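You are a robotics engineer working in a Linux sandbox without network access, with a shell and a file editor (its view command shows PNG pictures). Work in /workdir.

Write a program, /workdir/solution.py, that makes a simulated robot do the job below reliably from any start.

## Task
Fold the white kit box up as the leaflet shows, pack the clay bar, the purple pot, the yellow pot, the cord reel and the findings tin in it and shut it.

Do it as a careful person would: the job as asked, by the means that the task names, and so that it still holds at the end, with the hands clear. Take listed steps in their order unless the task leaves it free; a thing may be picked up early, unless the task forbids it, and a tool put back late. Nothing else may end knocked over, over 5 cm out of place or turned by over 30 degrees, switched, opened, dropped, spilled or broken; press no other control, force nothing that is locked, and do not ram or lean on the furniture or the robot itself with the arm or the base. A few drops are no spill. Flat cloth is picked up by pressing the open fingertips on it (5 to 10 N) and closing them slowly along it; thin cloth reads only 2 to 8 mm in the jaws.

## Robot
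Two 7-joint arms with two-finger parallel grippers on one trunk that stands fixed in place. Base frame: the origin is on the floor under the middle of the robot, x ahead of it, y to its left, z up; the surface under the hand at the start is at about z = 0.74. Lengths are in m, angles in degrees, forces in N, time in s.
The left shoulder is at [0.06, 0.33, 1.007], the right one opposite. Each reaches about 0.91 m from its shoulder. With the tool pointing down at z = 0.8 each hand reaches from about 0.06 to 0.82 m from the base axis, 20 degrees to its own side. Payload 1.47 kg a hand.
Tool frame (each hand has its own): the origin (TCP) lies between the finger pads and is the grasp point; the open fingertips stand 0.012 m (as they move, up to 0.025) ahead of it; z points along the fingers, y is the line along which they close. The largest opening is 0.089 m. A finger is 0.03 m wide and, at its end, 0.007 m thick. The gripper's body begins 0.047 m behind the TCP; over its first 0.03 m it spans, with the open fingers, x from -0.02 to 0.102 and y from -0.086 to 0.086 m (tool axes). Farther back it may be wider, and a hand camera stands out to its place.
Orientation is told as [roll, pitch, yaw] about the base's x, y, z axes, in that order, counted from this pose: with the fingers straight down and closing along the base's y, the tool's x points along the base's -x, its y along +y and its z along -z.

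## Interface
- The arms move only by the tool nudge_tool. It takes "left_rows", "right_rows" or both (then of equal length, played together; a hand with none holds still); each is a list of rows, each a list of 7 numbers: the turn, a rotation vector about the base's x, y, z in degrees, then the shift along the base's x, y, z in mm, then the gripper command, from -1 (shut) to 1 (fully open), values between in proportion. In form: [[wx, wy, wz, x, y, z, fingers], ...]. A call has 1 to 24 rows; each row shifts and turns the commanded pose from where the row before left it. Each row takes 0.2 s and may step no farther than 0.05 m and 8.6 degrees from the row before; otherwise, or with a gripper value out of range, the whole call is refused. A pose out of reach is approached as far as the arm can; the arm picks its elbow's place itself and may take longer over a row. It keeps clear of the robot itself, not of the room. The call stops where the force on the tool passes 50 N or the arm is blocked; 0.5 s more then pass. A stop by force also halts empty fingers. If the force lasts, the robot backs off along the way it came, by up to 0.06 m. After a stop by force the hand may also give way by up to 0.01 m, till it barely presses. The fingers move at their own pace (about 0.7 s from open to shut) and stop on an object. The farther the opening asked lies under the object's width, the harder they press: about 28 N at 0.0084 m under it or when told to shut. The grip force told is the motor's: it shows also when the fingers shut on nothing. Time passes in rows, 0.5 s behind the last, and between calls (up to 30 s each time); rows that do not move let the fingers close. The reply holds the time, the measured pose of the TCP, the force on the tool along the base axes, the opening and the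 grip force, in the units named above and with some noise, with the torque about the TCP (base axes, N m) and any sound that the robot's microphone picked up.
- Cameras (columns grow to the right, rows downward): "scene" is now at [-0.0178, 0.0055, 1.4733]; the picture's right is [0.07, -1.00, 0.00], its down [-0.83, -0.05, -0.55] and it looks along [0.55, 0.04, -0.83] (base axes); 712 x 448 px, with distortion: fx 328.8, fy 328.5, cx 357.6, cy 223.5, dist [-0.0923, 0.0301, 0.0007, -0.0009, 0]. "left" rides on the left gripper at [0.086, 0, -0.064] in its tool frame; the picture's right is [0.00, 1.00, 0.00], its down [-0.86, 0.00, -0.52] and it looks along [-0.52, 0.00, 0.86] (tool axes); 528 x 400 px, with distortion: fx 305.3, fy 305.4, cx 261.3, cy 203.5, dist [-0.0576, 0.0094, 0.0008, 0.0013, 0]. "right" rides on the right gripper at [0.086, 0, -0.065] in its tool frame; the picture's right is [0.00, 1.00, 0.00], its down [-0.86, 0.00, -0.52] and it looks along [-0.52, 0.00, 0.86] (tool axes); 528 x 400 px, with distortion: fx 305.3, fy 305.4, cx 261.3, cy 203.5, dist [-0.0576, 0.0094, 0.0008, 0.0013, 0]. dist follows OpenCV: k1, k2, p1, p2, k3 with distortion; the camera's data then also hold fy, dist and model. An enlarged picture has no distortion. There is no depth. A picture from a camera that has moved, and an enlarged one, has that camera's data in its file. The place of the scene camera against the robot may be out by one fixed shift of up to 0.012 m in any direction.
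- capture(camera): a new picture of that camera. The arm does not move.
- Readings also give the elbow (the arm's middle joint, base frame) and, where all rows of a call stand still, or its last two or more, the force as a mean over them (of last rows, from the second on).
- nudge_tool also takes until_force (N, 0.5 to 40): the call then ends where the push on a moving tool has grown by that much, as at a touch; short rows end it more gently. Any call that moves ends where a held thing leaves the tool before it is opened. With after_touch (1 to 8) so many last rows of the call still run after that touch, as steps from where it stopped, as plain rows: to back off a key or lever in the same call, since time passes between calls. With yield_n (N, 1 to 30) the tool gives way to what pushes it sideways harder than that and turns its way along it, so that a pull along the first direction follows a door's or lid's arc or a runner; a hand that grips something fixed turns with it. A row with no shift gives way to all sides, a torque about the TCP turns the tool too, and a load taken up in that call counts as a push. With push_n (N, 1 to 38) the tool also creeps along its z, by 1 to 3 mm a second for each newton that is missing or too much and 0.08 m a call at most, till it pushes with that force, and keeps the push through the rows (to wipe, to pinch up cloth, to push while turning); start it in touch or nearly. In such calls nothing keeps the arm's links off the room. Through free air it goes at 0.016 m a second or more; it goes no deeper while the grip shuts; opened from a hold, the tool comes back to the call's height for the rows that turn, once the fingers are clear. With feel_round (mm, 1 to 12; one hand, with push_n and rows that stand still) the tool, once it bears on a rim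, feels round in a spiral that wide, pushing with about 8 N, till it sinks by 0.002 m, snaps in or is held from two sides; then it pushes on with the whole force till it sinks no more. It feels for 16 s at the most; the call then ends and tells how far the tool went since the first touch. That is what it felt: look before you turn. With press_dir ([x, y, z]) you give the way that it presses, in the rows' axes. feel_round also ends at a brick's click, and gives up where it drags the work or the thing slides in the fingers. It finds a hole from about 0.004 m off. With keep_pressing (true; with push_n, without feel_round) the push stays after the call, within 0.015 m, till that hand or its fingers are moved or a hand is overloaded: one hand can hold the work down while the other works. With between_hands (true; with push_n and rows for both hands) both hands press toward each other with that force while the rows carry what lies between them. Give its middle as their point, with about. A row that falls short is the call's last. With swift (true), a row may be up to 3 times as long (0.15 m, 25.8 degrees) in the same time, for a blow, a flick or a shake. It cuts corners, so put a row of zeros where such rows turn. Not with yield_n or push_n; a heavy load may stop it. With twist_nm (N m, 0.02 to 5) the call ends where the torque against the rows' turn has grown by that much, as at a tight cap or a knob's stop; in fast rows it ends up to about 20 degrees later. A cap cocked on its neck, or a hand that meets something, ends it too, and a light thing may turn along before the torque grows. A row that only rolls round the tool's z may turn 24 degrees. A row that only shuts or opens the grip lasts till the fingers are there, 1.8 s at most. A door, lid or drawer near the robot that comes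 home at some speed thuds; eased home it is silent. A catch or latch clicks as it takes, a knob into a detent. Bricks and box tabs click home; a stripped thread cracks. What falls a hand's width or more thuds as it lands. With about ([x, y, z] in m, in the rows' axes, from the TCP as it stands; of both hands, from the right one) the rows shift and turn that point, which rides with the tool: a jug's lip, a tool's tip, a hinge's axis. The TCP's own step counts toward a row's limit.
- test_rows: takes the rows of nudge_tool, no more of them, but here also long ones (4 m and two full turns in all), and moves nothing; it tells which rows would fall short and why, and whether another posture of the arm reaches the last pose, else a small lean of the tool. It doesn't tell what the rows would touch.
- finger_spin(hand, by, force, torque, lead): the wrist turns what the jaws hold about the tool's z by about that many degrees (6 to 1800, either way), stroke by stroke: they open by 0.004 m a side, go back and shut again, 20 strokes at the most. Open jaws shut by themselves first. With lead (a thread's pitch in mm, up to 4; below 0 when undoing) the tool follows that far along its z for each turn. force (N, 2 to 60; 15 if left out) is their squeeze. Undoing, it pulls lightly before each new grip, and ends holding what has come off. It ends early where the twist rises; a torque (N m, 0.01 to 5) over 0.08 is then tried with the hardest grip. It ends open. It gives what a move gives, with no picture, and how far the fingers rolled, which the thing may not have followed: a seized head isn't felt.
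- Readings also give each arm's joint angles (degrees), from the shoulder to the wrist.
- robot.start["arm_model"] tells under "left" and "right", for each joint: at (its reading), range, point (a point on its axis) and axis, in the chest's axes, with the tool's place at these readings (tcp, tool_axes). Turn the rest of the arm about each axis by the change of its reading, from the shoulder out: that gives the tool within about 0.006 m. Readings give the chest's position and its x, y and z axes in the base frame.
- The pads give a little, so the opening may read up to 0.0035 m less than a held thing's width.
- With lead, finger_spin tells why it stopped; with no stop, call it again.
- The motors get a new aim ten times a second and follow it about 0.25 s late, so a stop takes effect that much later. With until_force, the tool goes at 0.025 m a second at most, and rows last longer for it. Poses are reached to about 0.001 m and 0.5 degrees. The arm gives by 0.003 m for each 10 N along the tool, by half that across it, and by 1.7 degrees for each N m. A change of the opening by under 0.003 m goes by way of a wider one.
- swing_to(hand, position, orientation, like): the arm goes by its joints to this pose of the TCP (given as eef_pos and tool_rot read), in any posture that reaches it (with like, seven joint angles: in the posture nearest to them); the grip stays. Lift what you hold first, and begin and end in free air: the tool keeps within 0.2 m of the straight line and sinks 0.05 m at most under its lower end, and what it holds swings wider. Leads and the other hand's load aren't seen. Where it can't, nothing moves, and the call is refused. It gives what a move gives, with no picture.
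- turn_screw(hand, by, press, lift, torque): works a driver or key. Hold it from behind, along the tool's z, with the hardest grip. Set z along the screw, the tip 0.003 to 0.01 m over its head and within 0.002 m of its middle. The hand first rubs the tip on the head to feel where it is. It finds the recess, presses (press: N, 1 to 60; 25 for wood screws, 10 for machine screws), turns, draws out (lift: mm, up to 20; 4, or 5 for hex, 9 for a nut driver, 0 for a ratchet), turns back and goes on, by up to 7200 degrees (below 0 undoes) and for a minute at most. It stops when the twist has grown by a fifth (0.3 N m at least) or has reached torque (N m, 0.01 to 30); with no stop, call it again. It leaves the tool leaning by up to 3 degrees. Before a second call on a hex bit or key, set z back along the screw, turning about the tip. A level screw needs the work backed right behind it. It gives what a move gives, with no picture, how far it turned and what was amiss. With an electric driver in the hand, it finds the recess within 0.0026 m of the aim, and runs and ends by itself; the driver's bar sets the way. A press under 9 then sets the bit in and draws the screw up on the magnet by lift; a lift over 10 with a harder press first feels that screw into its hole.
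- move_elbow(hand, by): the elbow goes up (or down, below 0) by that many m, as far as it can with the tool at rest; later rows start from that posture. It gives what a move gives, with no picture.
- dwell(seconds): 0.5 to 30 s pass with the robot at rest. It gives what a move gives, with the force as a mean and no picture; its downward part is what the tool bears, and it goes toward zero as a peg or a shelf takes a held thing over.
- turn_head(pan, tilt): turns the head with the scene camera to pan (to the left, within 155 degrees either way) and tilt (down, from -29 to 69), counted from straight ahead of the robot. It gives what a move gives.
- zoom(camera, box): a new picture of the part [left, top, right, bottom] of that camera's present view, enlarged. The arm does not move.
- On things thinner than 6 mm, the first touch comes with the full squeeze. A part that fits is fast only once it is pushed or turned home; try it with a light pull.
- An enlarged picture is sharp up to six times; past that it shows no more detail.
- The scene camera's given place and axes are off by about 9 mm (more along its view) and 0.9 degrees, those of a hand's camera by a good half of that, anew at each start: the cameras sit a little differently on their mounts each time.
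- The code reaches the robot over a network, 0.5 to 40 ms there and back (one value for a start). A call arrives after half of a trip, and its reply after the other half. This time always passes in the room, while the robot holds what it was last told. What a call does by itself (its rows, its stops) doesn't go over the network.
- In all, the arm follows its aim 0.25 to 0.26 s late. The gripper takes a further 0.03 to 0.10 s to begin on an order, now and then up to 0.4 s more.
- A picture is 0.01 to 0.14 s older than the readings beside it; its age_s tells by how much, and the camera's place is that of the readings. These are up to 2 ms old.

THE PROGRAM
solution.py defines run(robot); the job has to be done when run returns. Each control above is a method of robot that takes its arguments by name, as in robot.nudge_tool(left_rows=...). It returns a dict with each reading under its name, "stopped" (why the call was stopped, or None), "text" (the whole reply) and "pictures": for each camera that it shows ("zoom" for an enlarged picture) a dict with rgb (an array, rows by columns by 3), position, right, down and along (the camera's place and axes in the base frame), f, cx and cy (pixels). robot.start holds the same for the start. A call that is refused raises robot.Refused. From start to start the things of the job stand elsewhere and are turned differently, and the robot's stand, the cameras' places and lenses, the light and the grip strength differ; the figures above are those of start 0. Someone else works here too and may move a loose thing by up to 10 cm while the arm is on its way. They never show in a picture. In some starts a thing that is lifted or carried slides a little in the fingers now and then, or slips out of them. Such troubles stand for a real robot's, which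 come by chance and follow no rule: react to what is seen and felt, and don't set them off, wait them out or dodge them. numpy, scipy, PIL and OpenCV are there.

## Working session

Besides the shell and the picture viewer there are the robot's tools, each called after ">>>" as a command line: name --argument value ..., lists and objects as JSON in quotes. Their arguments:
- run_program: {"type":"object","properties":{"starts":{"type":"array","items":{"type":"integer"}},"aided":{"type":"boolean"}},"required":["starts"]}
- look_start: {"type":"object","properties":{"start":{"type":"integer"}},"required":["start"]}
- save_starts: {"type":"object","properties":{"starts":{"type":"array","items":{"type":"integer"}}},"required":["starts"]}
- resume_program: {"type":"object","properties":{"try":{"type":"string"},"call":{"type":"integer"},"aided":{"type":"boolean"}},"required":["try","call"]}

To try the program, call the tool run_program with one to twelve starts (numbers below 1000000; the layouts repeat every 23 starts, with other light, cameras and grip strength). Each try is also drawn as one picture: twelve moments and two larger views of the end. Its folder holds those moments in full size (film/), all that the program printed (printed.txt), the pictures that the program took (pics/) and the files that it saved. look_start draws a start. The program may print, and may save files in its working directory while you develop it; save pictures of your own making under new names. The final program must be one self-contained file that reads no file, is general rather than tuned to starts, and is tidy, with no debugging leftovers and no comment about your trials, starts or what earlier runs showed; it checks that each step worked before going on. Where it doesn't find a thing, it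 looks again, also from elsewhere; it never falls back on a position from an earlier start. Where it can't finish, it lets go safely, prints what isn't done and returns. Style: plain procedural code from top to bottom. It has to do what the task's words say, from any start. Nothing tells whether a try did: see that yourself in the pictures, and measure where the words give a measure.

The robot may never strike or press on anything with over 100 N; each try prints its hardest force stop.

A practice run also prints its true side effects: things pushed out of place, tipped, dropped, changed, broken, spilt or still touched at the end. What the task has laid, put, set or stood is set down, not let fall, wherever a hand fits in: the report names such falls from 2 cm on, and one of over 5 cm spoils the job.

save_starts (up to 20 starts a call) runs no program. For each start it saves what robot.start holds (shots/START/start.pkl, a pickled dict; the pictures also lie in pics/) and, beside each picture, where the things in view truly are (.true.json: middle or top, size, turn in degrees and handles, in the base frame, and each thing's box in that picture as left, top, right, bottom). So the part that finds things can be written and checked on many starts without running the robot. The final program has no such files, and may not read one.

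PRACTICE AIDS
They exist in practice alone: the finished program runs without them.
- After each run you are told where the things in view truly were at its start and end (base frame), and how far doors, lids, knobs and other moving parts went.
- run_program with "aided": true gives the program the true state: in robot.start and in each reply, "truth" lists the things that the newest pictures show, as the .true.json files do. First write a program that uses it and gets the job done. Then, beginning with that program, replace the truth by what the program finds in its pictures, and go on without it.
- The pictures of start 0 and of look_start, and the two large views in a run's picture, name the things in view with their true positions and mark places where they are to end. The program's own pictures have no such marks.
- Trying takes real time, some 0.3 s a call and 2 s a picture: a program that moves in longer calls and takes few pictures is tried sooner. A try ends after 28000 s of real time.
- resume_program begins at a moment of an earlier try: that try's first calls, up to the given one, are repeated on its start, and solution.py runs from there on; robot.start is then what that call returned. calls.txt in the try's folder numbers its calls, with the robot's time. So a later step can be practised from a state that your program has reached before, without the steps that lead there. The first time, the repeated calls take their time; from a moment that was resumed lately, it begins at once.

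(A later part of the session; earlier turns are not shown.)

View /workdir/runs/091_start60/film.png

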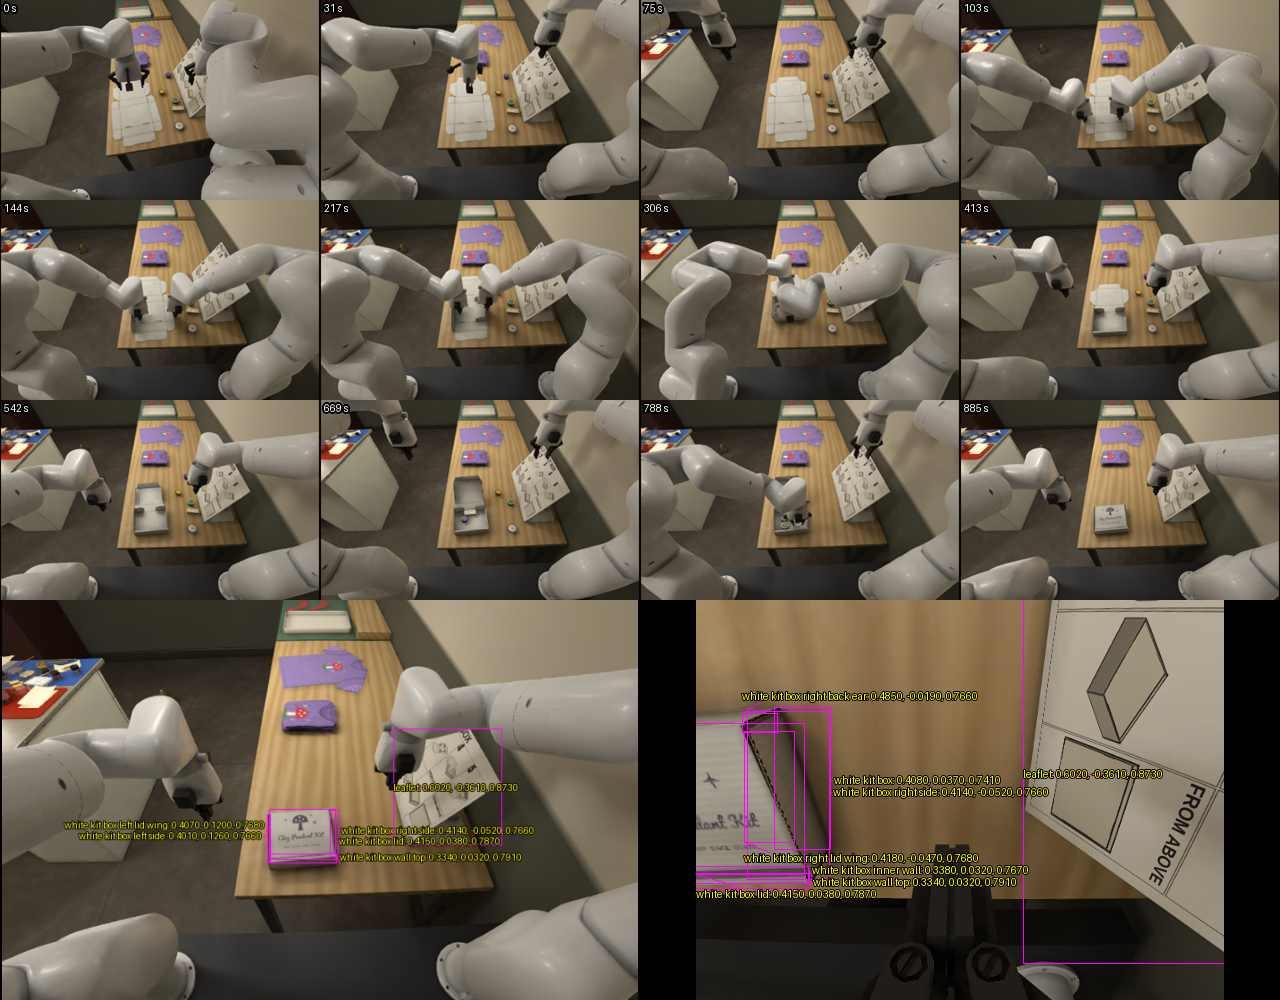

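```bash
cd /workdir; ls runs/091_start55 runs/091_start55/film; ls runs/091_start55/pics | tail -12
```

```text
runs/091_start55:
calls.txt
film
film.png
pics
printed.txt
solution.py

runs/091_start55/film:
00_0s.png
01_31s.png
02_81s.png
03_104s.png
04_153s.png
05_212s.png
06_334s.png
07_460s.png
08_572s.png
09_675s.png
10_836s.png
11_936s.png
446_zoom.json
446_zoom.png
447_zoom.json
447_zoom.png
450_right.json
450_right.png
463_zoom.json
463_zoom.png
464_zoom.json
464_zoom.png
487_zoom.json
487_zoom.png
```

```bash
cd /workdir; cat > tools/ends.py <<'E'
import sys,glob,os
from PIL import Image,ImageDraw
run=sys.argv[1]
dirs=sorted(glob.glob(f'/workdir/runs/{run}_start*'))
W=400;H=300
sheet=Image.new('RGB',(W*3,H*len(dirs)))
for i,d in enumerate(dirs):
    pics=sorted(glob.glob(d+'/pics/*.png'))
    zs=[p for p in pics if 'zoom' in p]
    last=sorted(glob.glob(d+'/film/*.png'))[-1]
    for j,p in enumerate([zs[-2],zs[-1],last]):
        im=Image.open(p).convert('RGB'); im.thumbnail((W,H))
        ImageDraw.Draw(im).text((3,3),os.path.basename(d)+' '+os.path.basename(p),fill=(255,255,0))
        sheet.paste(im,(j*W,i*H))
sheet.save(f'/workdir/ends_{run}.png')
E
python3 tools/ends.py 091
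```

```text
(no output)
```

View /workdir/ends_091.png

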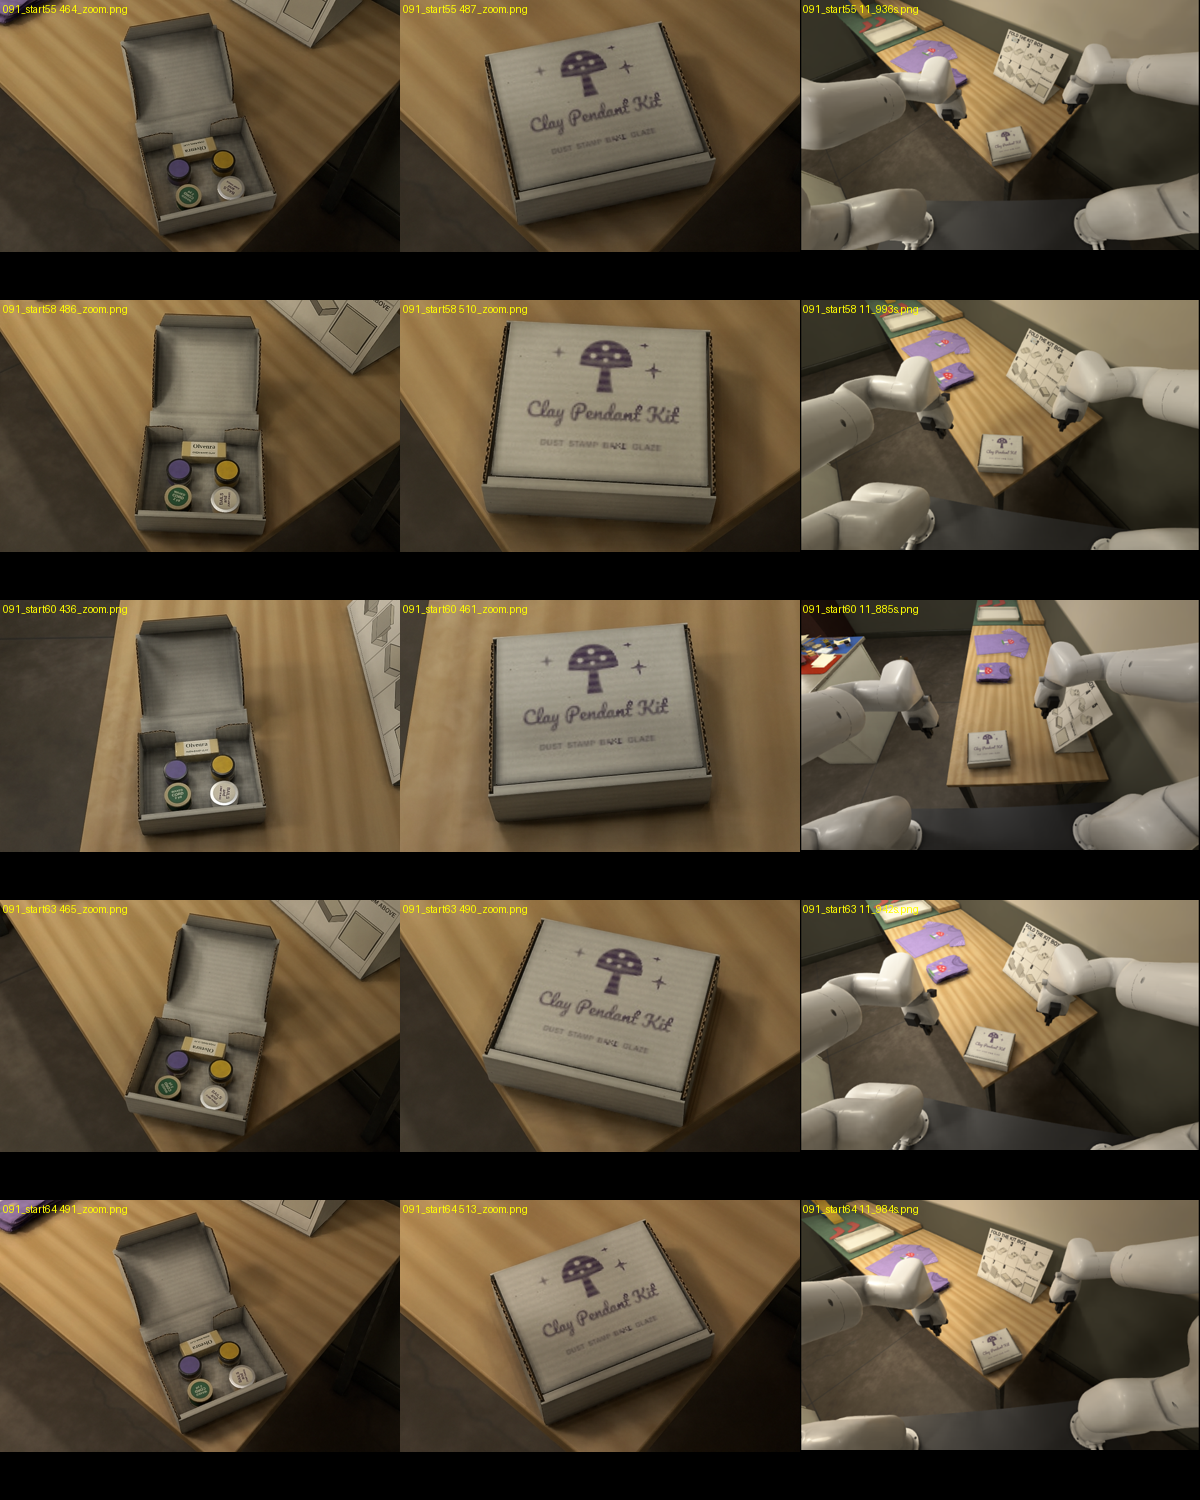

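>>> run_program --starts '[66,137,57,67,54]'

```text
start 66: the program ran to its end; ended at 991 s after 485 calls; force stops 0; side effects: none; picture: runs/092_start66/film.png
truly, at the start (base frame, m): white kit box middle [0.512, 0.057, 0.741], turned -77.0 degrees; clay bar middle [0.681, -0.177, 0.751], turned -111.0 degrees; white kit box inside top [0.513, 0.058, 0.743], turned -77.0 degrees; purple pot middle [0.758, -0.172, 0.752], turned 161.0 degrees; yellow pot middle [0.857, -0.264, 0.752], turned -93.0 degrees; cord reel middle [0.453, -0.164, 0.752], turned 90.0 degrees; findings tin middle [0.325, -0.259, 0.75], turned -70.0 degrees; leaflet middle [0.6, -0.347, 0.873], turned -180.0 degrees; white kit box left side middle [0.486, 0.168, 0.741], turned to 0.0 degrees (shut 90.0, open 0.0); white kit box left front ear middle [0.386, 0.144, 0.741], turned to -0.0 degrees (shut 90.0, open 0.0); white kit box front wall middle [0.413, 0.034, 0.741], turned to -0.0 degrees (shut 90.0, open 0.0); white kit box wall top middle [0.386, 0.028, 0.741], turned to -0.0 degrees (shut 90.0, open 0.0); white kit box right front ear middle [0.438, -0.077, 0.741], turned to -0.0 degrees (shut 90.0, open 0.0); white kit box inner wall middle [0.359, 0.022, 0.741], turned to -0.0 degrees (shut 90.0, open 0.0); white kit box left back ear middle [0.584, 0.191, 0.741], turned to 0.0 degrees (shut 90.0, open 0.0); white kit box back wall middle [0.61, 0.08, 0.741], turned to -0.0 degrees (shut 90.0, open 0.0)
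truly, at the end (base frame, m): white kit box middle [0.407, 0.04, 0.741], turned -83.0 degrees; clay bar middle [0.458, 0.047, 0.754], turned -83.0 degrees; white kit box inside top [0.408, 0.04, 0.743], turned -83.0 degrees; purple pot middle [0.416, 0.076, 0.755], turned 161.0 degrees; yellow pot middle [0.88, -0.329, 0.752], turned -83.0 degrees; cord reel middle [0.453, -0.164, 0.752], turned 90.0 degrees; findings tin middle [0.325, -0.259, 0.75], turned -70.0 degrees; leaflet middle [0.6, -0.347, 0.873], turned -180.0 degrees; white kit box left lid wing middle [0.563, 0.143, 0.827], turned to 94.3 degrees (shut 90.0, open 0.0); white kit box lid flap middle [0.634, 0.068, 0.869], turned to 73.5 degrees (shut 90.0, open 0.0); white kit box lid middle [0.581, 0.062, 0.81], turned to -0.5 degrees (shut 90.0, open 0.0); white kit box left back ear middle [0.473, 0.111, 0.766], turned to 87.3 degrees (shut 90.0, open 0.0); white kit box right lid wing middle [0.584, -0.023, 0.827], turned to 90.7 degrees (shut 90.0, open 0.0); white kit box left side middle [0.396, 0.129, 0.766], turned to 89.0 degrees (shut 90.0, open 0.0); white kit box back wall middle [0.503, 0.052, 0.756], turned to 34.8 degrees (shut 90.0, open 0.0); white kit box right side middle [0.418, -0.049, 0.766], turned to 89.0 degrees (shut 90.0, open 0.0)
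truly, parts that move: white kit box left side turns from 90 (shut) to 0 (open) degrees: 0 at the start, 0 to 128.8 on the way, 89 at the end; white kit box left front ear turns from 90 (shut) to 0 (open) degrees: -0 at the start, -0 to 162.7 on the way, 89.6 at the end; white kit box front wall turns from 90 (shut) to 0 (open) degrees: -0 at the start, -0 to 90.6 on the way, 89.4 at the end; white kit box wall top turns from 90 (shut) to 0 (open) degrees: -0 at the start, -0 to 89.1 on the way, 87.2 at the end; white kit box right front ear turns from 90 (shut) to 0 (open) degrees: -0 at the start, -0 to 164.6 on the way, 89.6 at the end; white kit box inner wall turns from 90 (shut) to 0 (open) degrees: -0 at the start, -0 to 110.7 on the way, 91.9 at the end; white kit box left back ear turns from 90 (shut) to 0 (open) degrees: 0 at the start, 0 to 163.9 on the way, 87.3 at the end; white kit box back wall turns from 90 (shut) to 0 (open) degrees: -0 at the start, -0.1 to 82.9 on the way, 34.8 at the end
Trouble in pack: the fingers found nothing under them
Trouble in pack: the yellow pot was not found
Trouble in pack: the yellow pot was not found
Trouble in pack: the yellow pot was not found
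Trouble in pack: the yellow pot was not found
Not done: pack the yellow pot, pack the cord reel, pack the findings tin, shut the lid.

start 137: the program ran to its end; ended at 1517 s after 678 calls; force stops 0; side effects: none; picture: runs/092_start137/film.png
truly, at the start (base frame, m): white kit box middle [0.534, -0.288, 0.741], turned -80.0 degrees; clay bar middle [0.487, -0.502, 0.751], turned 112.0 degrees; white kit box inside top [0.535, -0.288, 0.743], turned -80.0 degrees; purple pot middle [0.569, -0.508, 0.752], turned -101.0 degrees; yellow pot middle [0.737, -0.496, 0.752], turned -105.0 degrees; cord reel middle [0.408, -0.516, 0.752], turned -180.0 degrees; findings tin middle [0.308, -0.424, 0.75], turned 94.0 degrees; white kit box left side middle [0.514, -0.176, 0.741], turned to 0.0 degrees (shut 90.0, open 0.0); white kit box left front ear middle [0.413, -0.193, 0.741], turned to -0.0 degrees (shut 90.0, open 0.0); leaflet middle [0.542, -0.665, 0.873], turned -179.0 degrees; white kit box right front ear middle [0.452, -0.417, 0.741], turned to -0.0 degrees (shut 90.0, open 0.0); white kit box left back ear middle [0.614, -0.159, 0.741], turned to 0.0 degrees (shut 90.0, open 0.0); white kit box right side middle [0.553, -0.4, 0.741], turned to 0.0 degrees (shut 90.0, open 0.0); white kit box inner wall middle [0.379, -0.314, 0.741], turned to 0.0 degrees (shut 90.0, open 0.0); white kit box wall top middle [0.406, -0.31, 0.741], turned to -0.0 degrees (shut 90.0, open 0.0); white kit box front wall middle [0.434, -0.305, 0.741], turned to -0.0 degrees (shut 90.0, open 0.0)
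truly, at the end (base frame, m): white kit box middle [0.414, -0.255, 0.741], turned -70.0 degrees; clay bar middle [0.462, -0.237, 0.754], turned 110.0 degrees; white kit box inside top [0.416, -0.255, 0.743], turned -70.0 degrees; purple pot middle [0.41, -0.217, 0.755], turned -78.0 degrees; yellow pot middle [0.435, -0.284, 0.755], turned -80.0 degrees; cord reel middle [0.368, -0.236, 0.755], turned -143.0 degrees; findings tin middle [0.275, -0.255, 0.75], turned -132.0 degrees; white kit box lid flap middle [0.634, -0.176, 0.864], turned to 69.7 degrees (shut 90.0, open 0.0); white kit box right lid wing middle [0.603, -0.276, 0.824], turned to 90.7 degrees (shut 90.0, open 0.0); white kit box lid middle [0.582, -0.195, 0.807], turned to -0.7 degrees (shut 90.0, open 0.0); white kit box left lid wing middle [0.546, -0.119, 0.824], turned to 94.1 degrees (shut 90.0, open 0.0); white kit box right back ear middle [0.505, -0.288, 0.766], turned to 88.1 degrees (shut 90.0, open 0.0); white kit box right side middle [0.444, -0.339, 0.766], turned to 89.0 degrees (shut 90.0, open 0.0); white kit box back wall middle [0.505, -0.222, 0.755], turned to 33.1 degrees (shut 90.0, open 0.0); white kit box left back ear middle [0.464, -0.171, 0.766], turned to 85.7 degrees (shut 90.0, open 0.0); white kit box wall top middle [0.345, -0.28, 0.791], turned to 87.3 degrees (shut 90.0, open 0.0)
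truly, parts that move: white kit box left side turns from 90 (shut) to 0 (open) degrees: 0 at the start, 0 to 123.7 on the way, 89 at the end; white kit box left front ear turns from 90 (shut) to 0 (open) degrees: -0 at the start, -0 to 165.4 on the way, 89.6 at the end; white kit box right front ear turns from 90 (shut) to 0 (open) degrees: -0 at the start, -0 to 165.1 on the way, 89.6 at the end; white kit box left back ear turns from 90 (shut) to 0 (open) degrees: 0 at the start, 0 to 159.6 on the way, 85.7 at the end; white kit box right side turns from 90 (shut) to 0 (open) degrees: 0 at the start, 0 to 126.3 on the way, 89 at the end; white kit box inner wall turns from 90 (shut) to 0 (open) degrees: 0 at the start, 0 to 110.6 on the way, 91.9 at the end; white kit box wall top turns from 90 (shut) to 0 (open) degrees: -0 at the start, -0 to 89.1 on the way, 87.3 at the end; white kit box front wall turns from 90 (shut) to 0 (open) degrees: -0 at the start, -0.1 to 90 on the way, 89.4 at the end
Trouble in pack: a place was out of reach
Trouble in pack: a place was out of reach
Trouble in pack: a place was out of reach
Trouble in pack: the findings tin has moved
Trouble in pack: the findings tin does not go into the tray
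Not done: pack the findings tin, shut the lid.

start 57: the program ran to its end; ended at 1003 s after 468 calls; force stops 0; side effects: none; picture: runs/092_start57/film.png
truly, at the start (base frame, m): white kit box middle [0.558, 0.17, 0.741], turned -23.0 degrees; clay bar middle [0.846, 0.096, 0.751], turned -78.0 degrees; white kit box inside top [0.559, 0.172, 0.743], turned -23.0 degrees; purple pot middle [0.856, 0.212, 0.752], turned -67.0 degrees; yellow pot middle [0.747, 0.061, 0.752], turned 87.0 degrees; cord reel middle [0.615, -0.064, 0.752], turned 33.0 degrees; findings tin middle [0.544, -0.109, 0.75], turned 135.0 degrees; white kit box left side middle [0.453, 0.215, 0.741], turned to 0.0 degrees (shut 90.0, open 0.0); white kit box inner wall middle [0.497, 0.026, 0.741], turned to -0.0 degrees (shut 90.0, open 0.0); white kit box left back ear middle [0.493, 0.307, 0.741], turned to 0.0 degrees (shut 90.0, open 0.0); white kit box wall top middle [0.507, 0.051, 0.741], turned to -0.0 degrees (shut 90.0, open 0.0); white kit box left front ear middle [0.413, 0.12, 0.741], turned to -0.0 degrees (shut 90.0, open 0.0); white kit box front wall middle [0.518, 0.077, 0.741], turned to -0.0 degrees (shut 90.0, open 0.0); white kit box right front ear middle [0.622, 0.031, 0.741], turned to -0.0 degrees (shut 90.0, open 0.0); white kit box back wall middle [0.598, 0.263, 0.741], turned to -0.0 degrees (shut 90.0, open 0.0); white kit box left lid wing middle [0.542, 0.395, 0.741], turned to 0.0 degrees (shut 90.0, open 0.0)
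truly, at the end (base frame, m): white kit box middle [0.417, 0.048, 0.741], turned -86.0 degrees; purple pot middle [0.43, 0.086, 0.755], turned -57.0 degrees; white kit box left side middle [0.41, 0.137, 0.766], turned to 89.7 degrees (shut 90.0, open 0.0); white kit box left lid wing middle [0.416, 0.131, 0.768], turned to 95.0 degrees (shut 90.0, open 0.0); white kit box right side middle [0.423, -0.041, 0.766], turned to 89.7 degrees (shut 90.0, open 0.0); white kit box right lid wing middle [0.428, -0.036, 0.768], turned to 91.0 degrees (shut 90.0, open 0.0); white kit box left front ear middle [0.339, 0.102, 0.766], turned to 89.6 degrees (shut 90.0, open 0.0); white kit box right back ear middle [0.495, -0.008, 0.766], turned to 89.5 degrees (shut 90.0, open 0.0); white kit box left back ear middle [0.486, 0.115, 0.766], turned to 89.5 degrees (shut 90.0, open 0.0); white kit box lid middle [0.424, 0.048, 0.787], turned to 95.0 degrees (shut 90.0, open 0.0); white kit box right front ear middle [0.348, -0.017, 0.766], turned to 89.6 degrees (shut 90.0, open 0.0); white kit box wall top middle [0.344, 0.042, 0.791], turned to 86.1 degrees (shut 90.0, open 0.0); white kit box inner wall middle [0.347, 0.043, 0.767], turned to 93.1 degrees (shut 90.0, open 0.0); white kit box lid flap middle [0.352, 0.043, 0.764], turned to 84.7 degrees (shut 90.0, open 0.0); white kit box front wall middle [0.34, 0.042, 0.766], turned to 89.4 degrees (shut 90.0, open 0.0); white kit box back wall middle [0.494, 0.053, 0.766], turned to 87.6 degrees (shut 90.0, open 0.0)
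truly, parts that move: white kit box left side turns from 90 (shut) to 0 (open) degrees: 0 at the start, 0 to 126.3 on the way, 89.7 at the end; white kit box inner wall turns from 90 (shut) to 0 (open) degrees: -0 at the start, -0 to 110.6 on the way, 93.1 at the end; white kit box left back ear turns from 90 (shut) to 0 (open) degrees: 0 at the start, 0 to 162.1 on the way, 89.5 at the end; white kit box wall top turns from 90 (shut) to 0 (open) degrees: -0 at the start, -0 to 89.2 on the way, 86.1 at the end; white kit box left front ear turns from 90 (shut) to 0 (open) degrees: -0 at the start, -0 to 161.2 on the way, 89.6 at the end; white kit box front wall turns from 90 (shut) to 0 (open) degrees: -0 at the start, -0 to 90.6 on the way, 89.4 at the end; white kit box right front ear turns from 90 (shut) to 0 (open) degrees: -0 at the start, -0 to 163.7 on the way, 89.6 at the end; white kit box back wall turns from 90 (shut) to 0 (open) degrees: -0 at the start, -0.5 to 90.5 on the way, 87.6 at the end
The box is folded, packed and shut.

start 67: the program ran to its end; ended at 1007 s after 474 calls; force stops 0; side effects: none; picture: runs/092_start67/film.png
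truly, at the start (base frame, m): white kit box middle [0.556, -0.033, 0.741], turned -31.0 degrees; clay bar middle [0.773, -0.007, 0.751], turned -75.0 degrees; white kit box inside top [0.556, -0.031, 0.743], turned -31.0 degrees; purple pot middle [0.862, 0.228, 0.752], turned 116.0 degrees; yellow pot middle [0.859, 0.064, 0.752], turned 29.0 degrees; cord reel middle [0.692, -0.277, 0.752], turned 69.0 degrees; findings tin middle [0.707, -0.125, 0.75], turned 145.0 degrees; white kit box left back ear middle [0.51, 0.112, 0.741], turned to 0.0 degrees (shut 90.0, open 0.0); white kit box left lid wing middle [0.57, 0.192, 0.741], turned to 0.0 degrees (shut 90.0, open 0.0); white kit box left side middle [0.458, 0.026, 0.741], turned to 0.0 degrees (shut 90.0, open 0.0); white kit box inner wall middle [0.475, -0.167, 0.741], turned to -0.0 degrees (shut 90.0, open 0.0); white kit box wall top middle [0.489, -0.143, 0.741], turned to -0.0 degrees (shut 90.0, open 0.0); white kit box front wall middle [0.503, -0.12, 0.741], turned to -0.0 degrees (shut 90.0, open 0.0); white kit box left front ear middle [0.406, -0.062, 0.741], turned to -0.0 degrees (shut 90.0, open 0.0); white kit box back wall middle [0.608, 0.054, 0.741], turned to -0.0 degrees (shut 90.0, open 0.0); white kit box right front ear middle [0.6, -0.179, 0.741], turned to -0.0 degrees (shut 90.0, open 0.0)
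truly, at the end (base frame, m): white kit box middle [0.45, 0.03, 0.741], turned -102.0 degrees; white kit box inside top [0.451, 0.03, 0.743], turned -102.0 degrees; yellow pot middle [0.455, -0.01, 0.755], turned 49.0 degrees; white kit box left side middle [0.469, 0.117, 0.766], turned to 89.7 degrees (shut 90.0, open 0.0); white kit box left lid wing middle [0.472, 0.111, 0.768], turned to 92.0 degrees (shut 90.0, open 0.0); white kit box right lid wing middle [0.437, -0.054, 0.768], turned to 90.4 degrees (shut 90.0, open 0.0); white kit box right side middle [0.431, -0.057, 0.766], turned to 89.7 degrees (shut 90.0, open 0.0); white kit box right back ear middle [0.509, -0.046, 0.766], turned to 89.4 degrees (shut 90.0, open 0.0); white kit box wall top middle [0.378, 0.045, 0.791], turned to 87.0 degrees (shut 90.0, open 0.0); white kit box left back ear middle [0.535, 0.075, 0.766], turned to 89.4 degrees (shut 90.0, open 0.0); white kit box lid middle [0.457, 0.028, 0.787], turned to 95.0 degrees (shut 90.0, open 0.0); white kit box inner wall middle [0.382, 0.045, 0.767], turned to 92.2 degrees (shut 90.0, open 0.0); white kit box front wall middle [0.375, 0.046, 0.766], turned to 89.4 degrees (shut 90.0, open 0.0); white kit box right front ear middle [0.365, -0.013, 0.766], turned to 89.6 degrees (shut 90.0, open 0.0); white kit box lid flap middle [0.386, 0.044, 0.764], turned to 84.7 degrees (shut 90.0, open 0.0); white kit box back wall middle [0.526, 0.014, 0.766], turned to 87.6 degrees (shut 90.0, open 0.0)
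truly, parts that move: white kit box left back ear turns from 90 (shut) to 0 (open) degrees: 0 at the start, 0 to 162.6 on the way, 89.4 at the end; white kit box left lid wing turns from 90 (shut) to 0 (open) degrees: 0 at the start, 0 to 159 on the way, 92 at the end; white kit box left side turns from 90 (shut) to 0 (open) degrees: 0 at the start, 0 to 126.2 on the way, 89.7 at the end; white kit box inner wall turns from 90 (shut) to 0 (open) degrees: -0 at the start, -0 to 110.6 on the way, 92.2 at the end; white kit box wall top turns from 90 (shut) to 0 (open) degrees: -0 at the start, -0 to 89.1 on the way, 87 at the end; white kit box front wall turns from 90 (shut) to 0 (open) degrees: -0 at the start, -0.1 to 90.6 on the way, 89.4 at the end; white kit box left front ear turns from 90 (shut) to 0 (open) degrees: -0 at the start, -0 to 161.3 on the way, 89.6 at the end; white kit box back wall turns from 90 (shut) to 0 (open) degrees: -0 at the start, -0.4 to 90.5 on the way, 87.6 at the end
The box is folded, packed and shut.

start 54: the program ran to its end; ended at 917 s after 440 calls; force stops 0; side effects: none; picture: runs/092_start54/film.png
truly, at the start (base frame, m): white kit box middle [0.484, 0.058, 0.741], turned -89.0 degrees; clay bar middle [0.76, -0.179, 0.751], turned -42.0 degrees; white kit box inside top [0.486, 0.058, 0.743], turned -89.0 degrees; purple pot middle [0.897, -0.194, 0.752], turned 153.0 degrees; yellow pot middle [0.806, -0.083, 0.752], turned 65.0 degrees; cord reel middle [0.612, -0.116, 0.752], turned -59.0 degrees; findings tin middle [0.444, -0.199, 0.75], turned -49.0 degrees; leaflet middle [0.608, -0.355, 0.873], turned -179.0 degrees; white kit box left side middle [0.482, 0.172, 0.741], turned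 to 0.0 degrees (shut 90.0, open 0.0); white kit box back wall middle [0.585, 0.06, 0.741], turned to -0.0 degrees (shut 90.0, open 0.0); white kit box left back ear middle [0.583, 0.173, 0.741], turned to 0.0 degrees (shut 90.0, open 0.0); white kit box front wall middle [0.383, 0.057, 0.741], turned to -0.0 degrees (shut 90.0, open 0.0); white kit box left front ear middle [0.38, 0.17, 0.741], turned to -0.0 degrees (shut 90.0, open 0.0); white kit box right side middle [0.485, -0.055, 0.741], turned to 0.0 degrees (shut 90.0, open 0.0); white kit box wall top middle [0.355, 0.057, 0.741], turned to -0.0 degrees (shut 90.0, open 0.0); white kit box lid middle [0.681, 0.061, 0.741], turned to 0.0 degrees (shut 90.0, open 0.0)
truly, at the end (base frame, m): white kit box middle [0.397, 0.052, 0.741], turned -83.0 degrees; clay bar middle [0.447, 0.06, 0.754], turned -83.0 degrees; white kit box inside top [0.399, 0.052, 0.743], turned -83.0 degrees; purple pot middle [0.404, 0.09, 0.755], turned 144.0 degrees; yellow pot middle [0.416, 0.018, 0.755], turned 52.0 degrees; cord reel middle [0.515, -0.089, 0.76], turned 58.0 degrees; findings tin middle [0.444, -0.199, 0.75], turned -49.0 degrees; leaflet middle [0.608, -0.355, 0.873], turned -179.0 degrees; white kit box left lid wing middle [0.554, 0.153, 0.828], turned to 95.1 degrees (shut 90.0, open 0.0); white kit box lid flap middle [0.624, 0.078, 0.871], turned to 70.2 degrees (shut 90.0, open 0.0); white kit box lid middle [0.571, 0.072, 0.811], turned to -0.5 degrees (shut 90.0, open 0.0); white kit box left back ear middle [0.465, 0.122, 0.766], turned to 86.0 degrees (shut 90.0, open 0.0); white kit box right lid wing middle [0.573, -0.012, 0.828], turned to 91.0 degrees (shut 90.0, open 0.0); white kit box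 left side middle [0.387, 0.14, 0.766], turned to 89.1 degrees (shut 90.0, open 0.0); white kit box back wall middle [0.493, 0.063, 0.756], turned to 35.3 degrees (shut 90.0, open 0.0); white kit box right side middle [0.408, -0.037, 0.766], turned to 89.1 degrees (shut 90.0, open 0.0)
truly, parts that move: white kit box left side turns from 90 (shut) to 0 (open) degrees: 0 at the start, 0 to 128.1 on the way, 89.1 at the end; white kit box back wall turns from 90 (shut) to 0 (open) degrees: -0 at the start, -0.1 to 83.4 on the way, 35.3 at the end; white kit box left back ear turns from 90 (shut) to 0 (open) degrees: 0 at the start, 0 to 160.2 on the way, 86 at the end; white kit box front wall turns from 90 (shut) to 0 (open) degrees: -0 at the start, -0 to 90.6 on the way, 89.4 at the end; white kit box left front ear turns from 90 (shut) to 0 (open) degrees: -0 at the start, -0 to 165.1 on the way, 89.6 at the end; white kit box right side turns from 90 (shut) to 0 (open) degrees: 0 at the start, 0 to 128.3 on the way, 89.1 at the end; white kit box wall top turns from 90 (shut) to 0 (open) degrees: -0 at the start, -0 to 89.5 on the way, 87.6 at the end; white kit box lid turns from 90 (shut) to 0 (open) degrees: 0 at the start, -13.1 to 0.9 on the way, -0.5 at the end
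Trouble in pack: stopped in row 16 (right hand): the held thing left the tool; the commanded pose is now the measured one
Trouble in pack: the cord reel has moved
Trouble in pack: the cord reel has moved
Trouble in pack: the cord reel has moved
Trouble in pack: the cord reel has moved
Not done: pack the cord reel, pack the findings tin, shut the lid.
```

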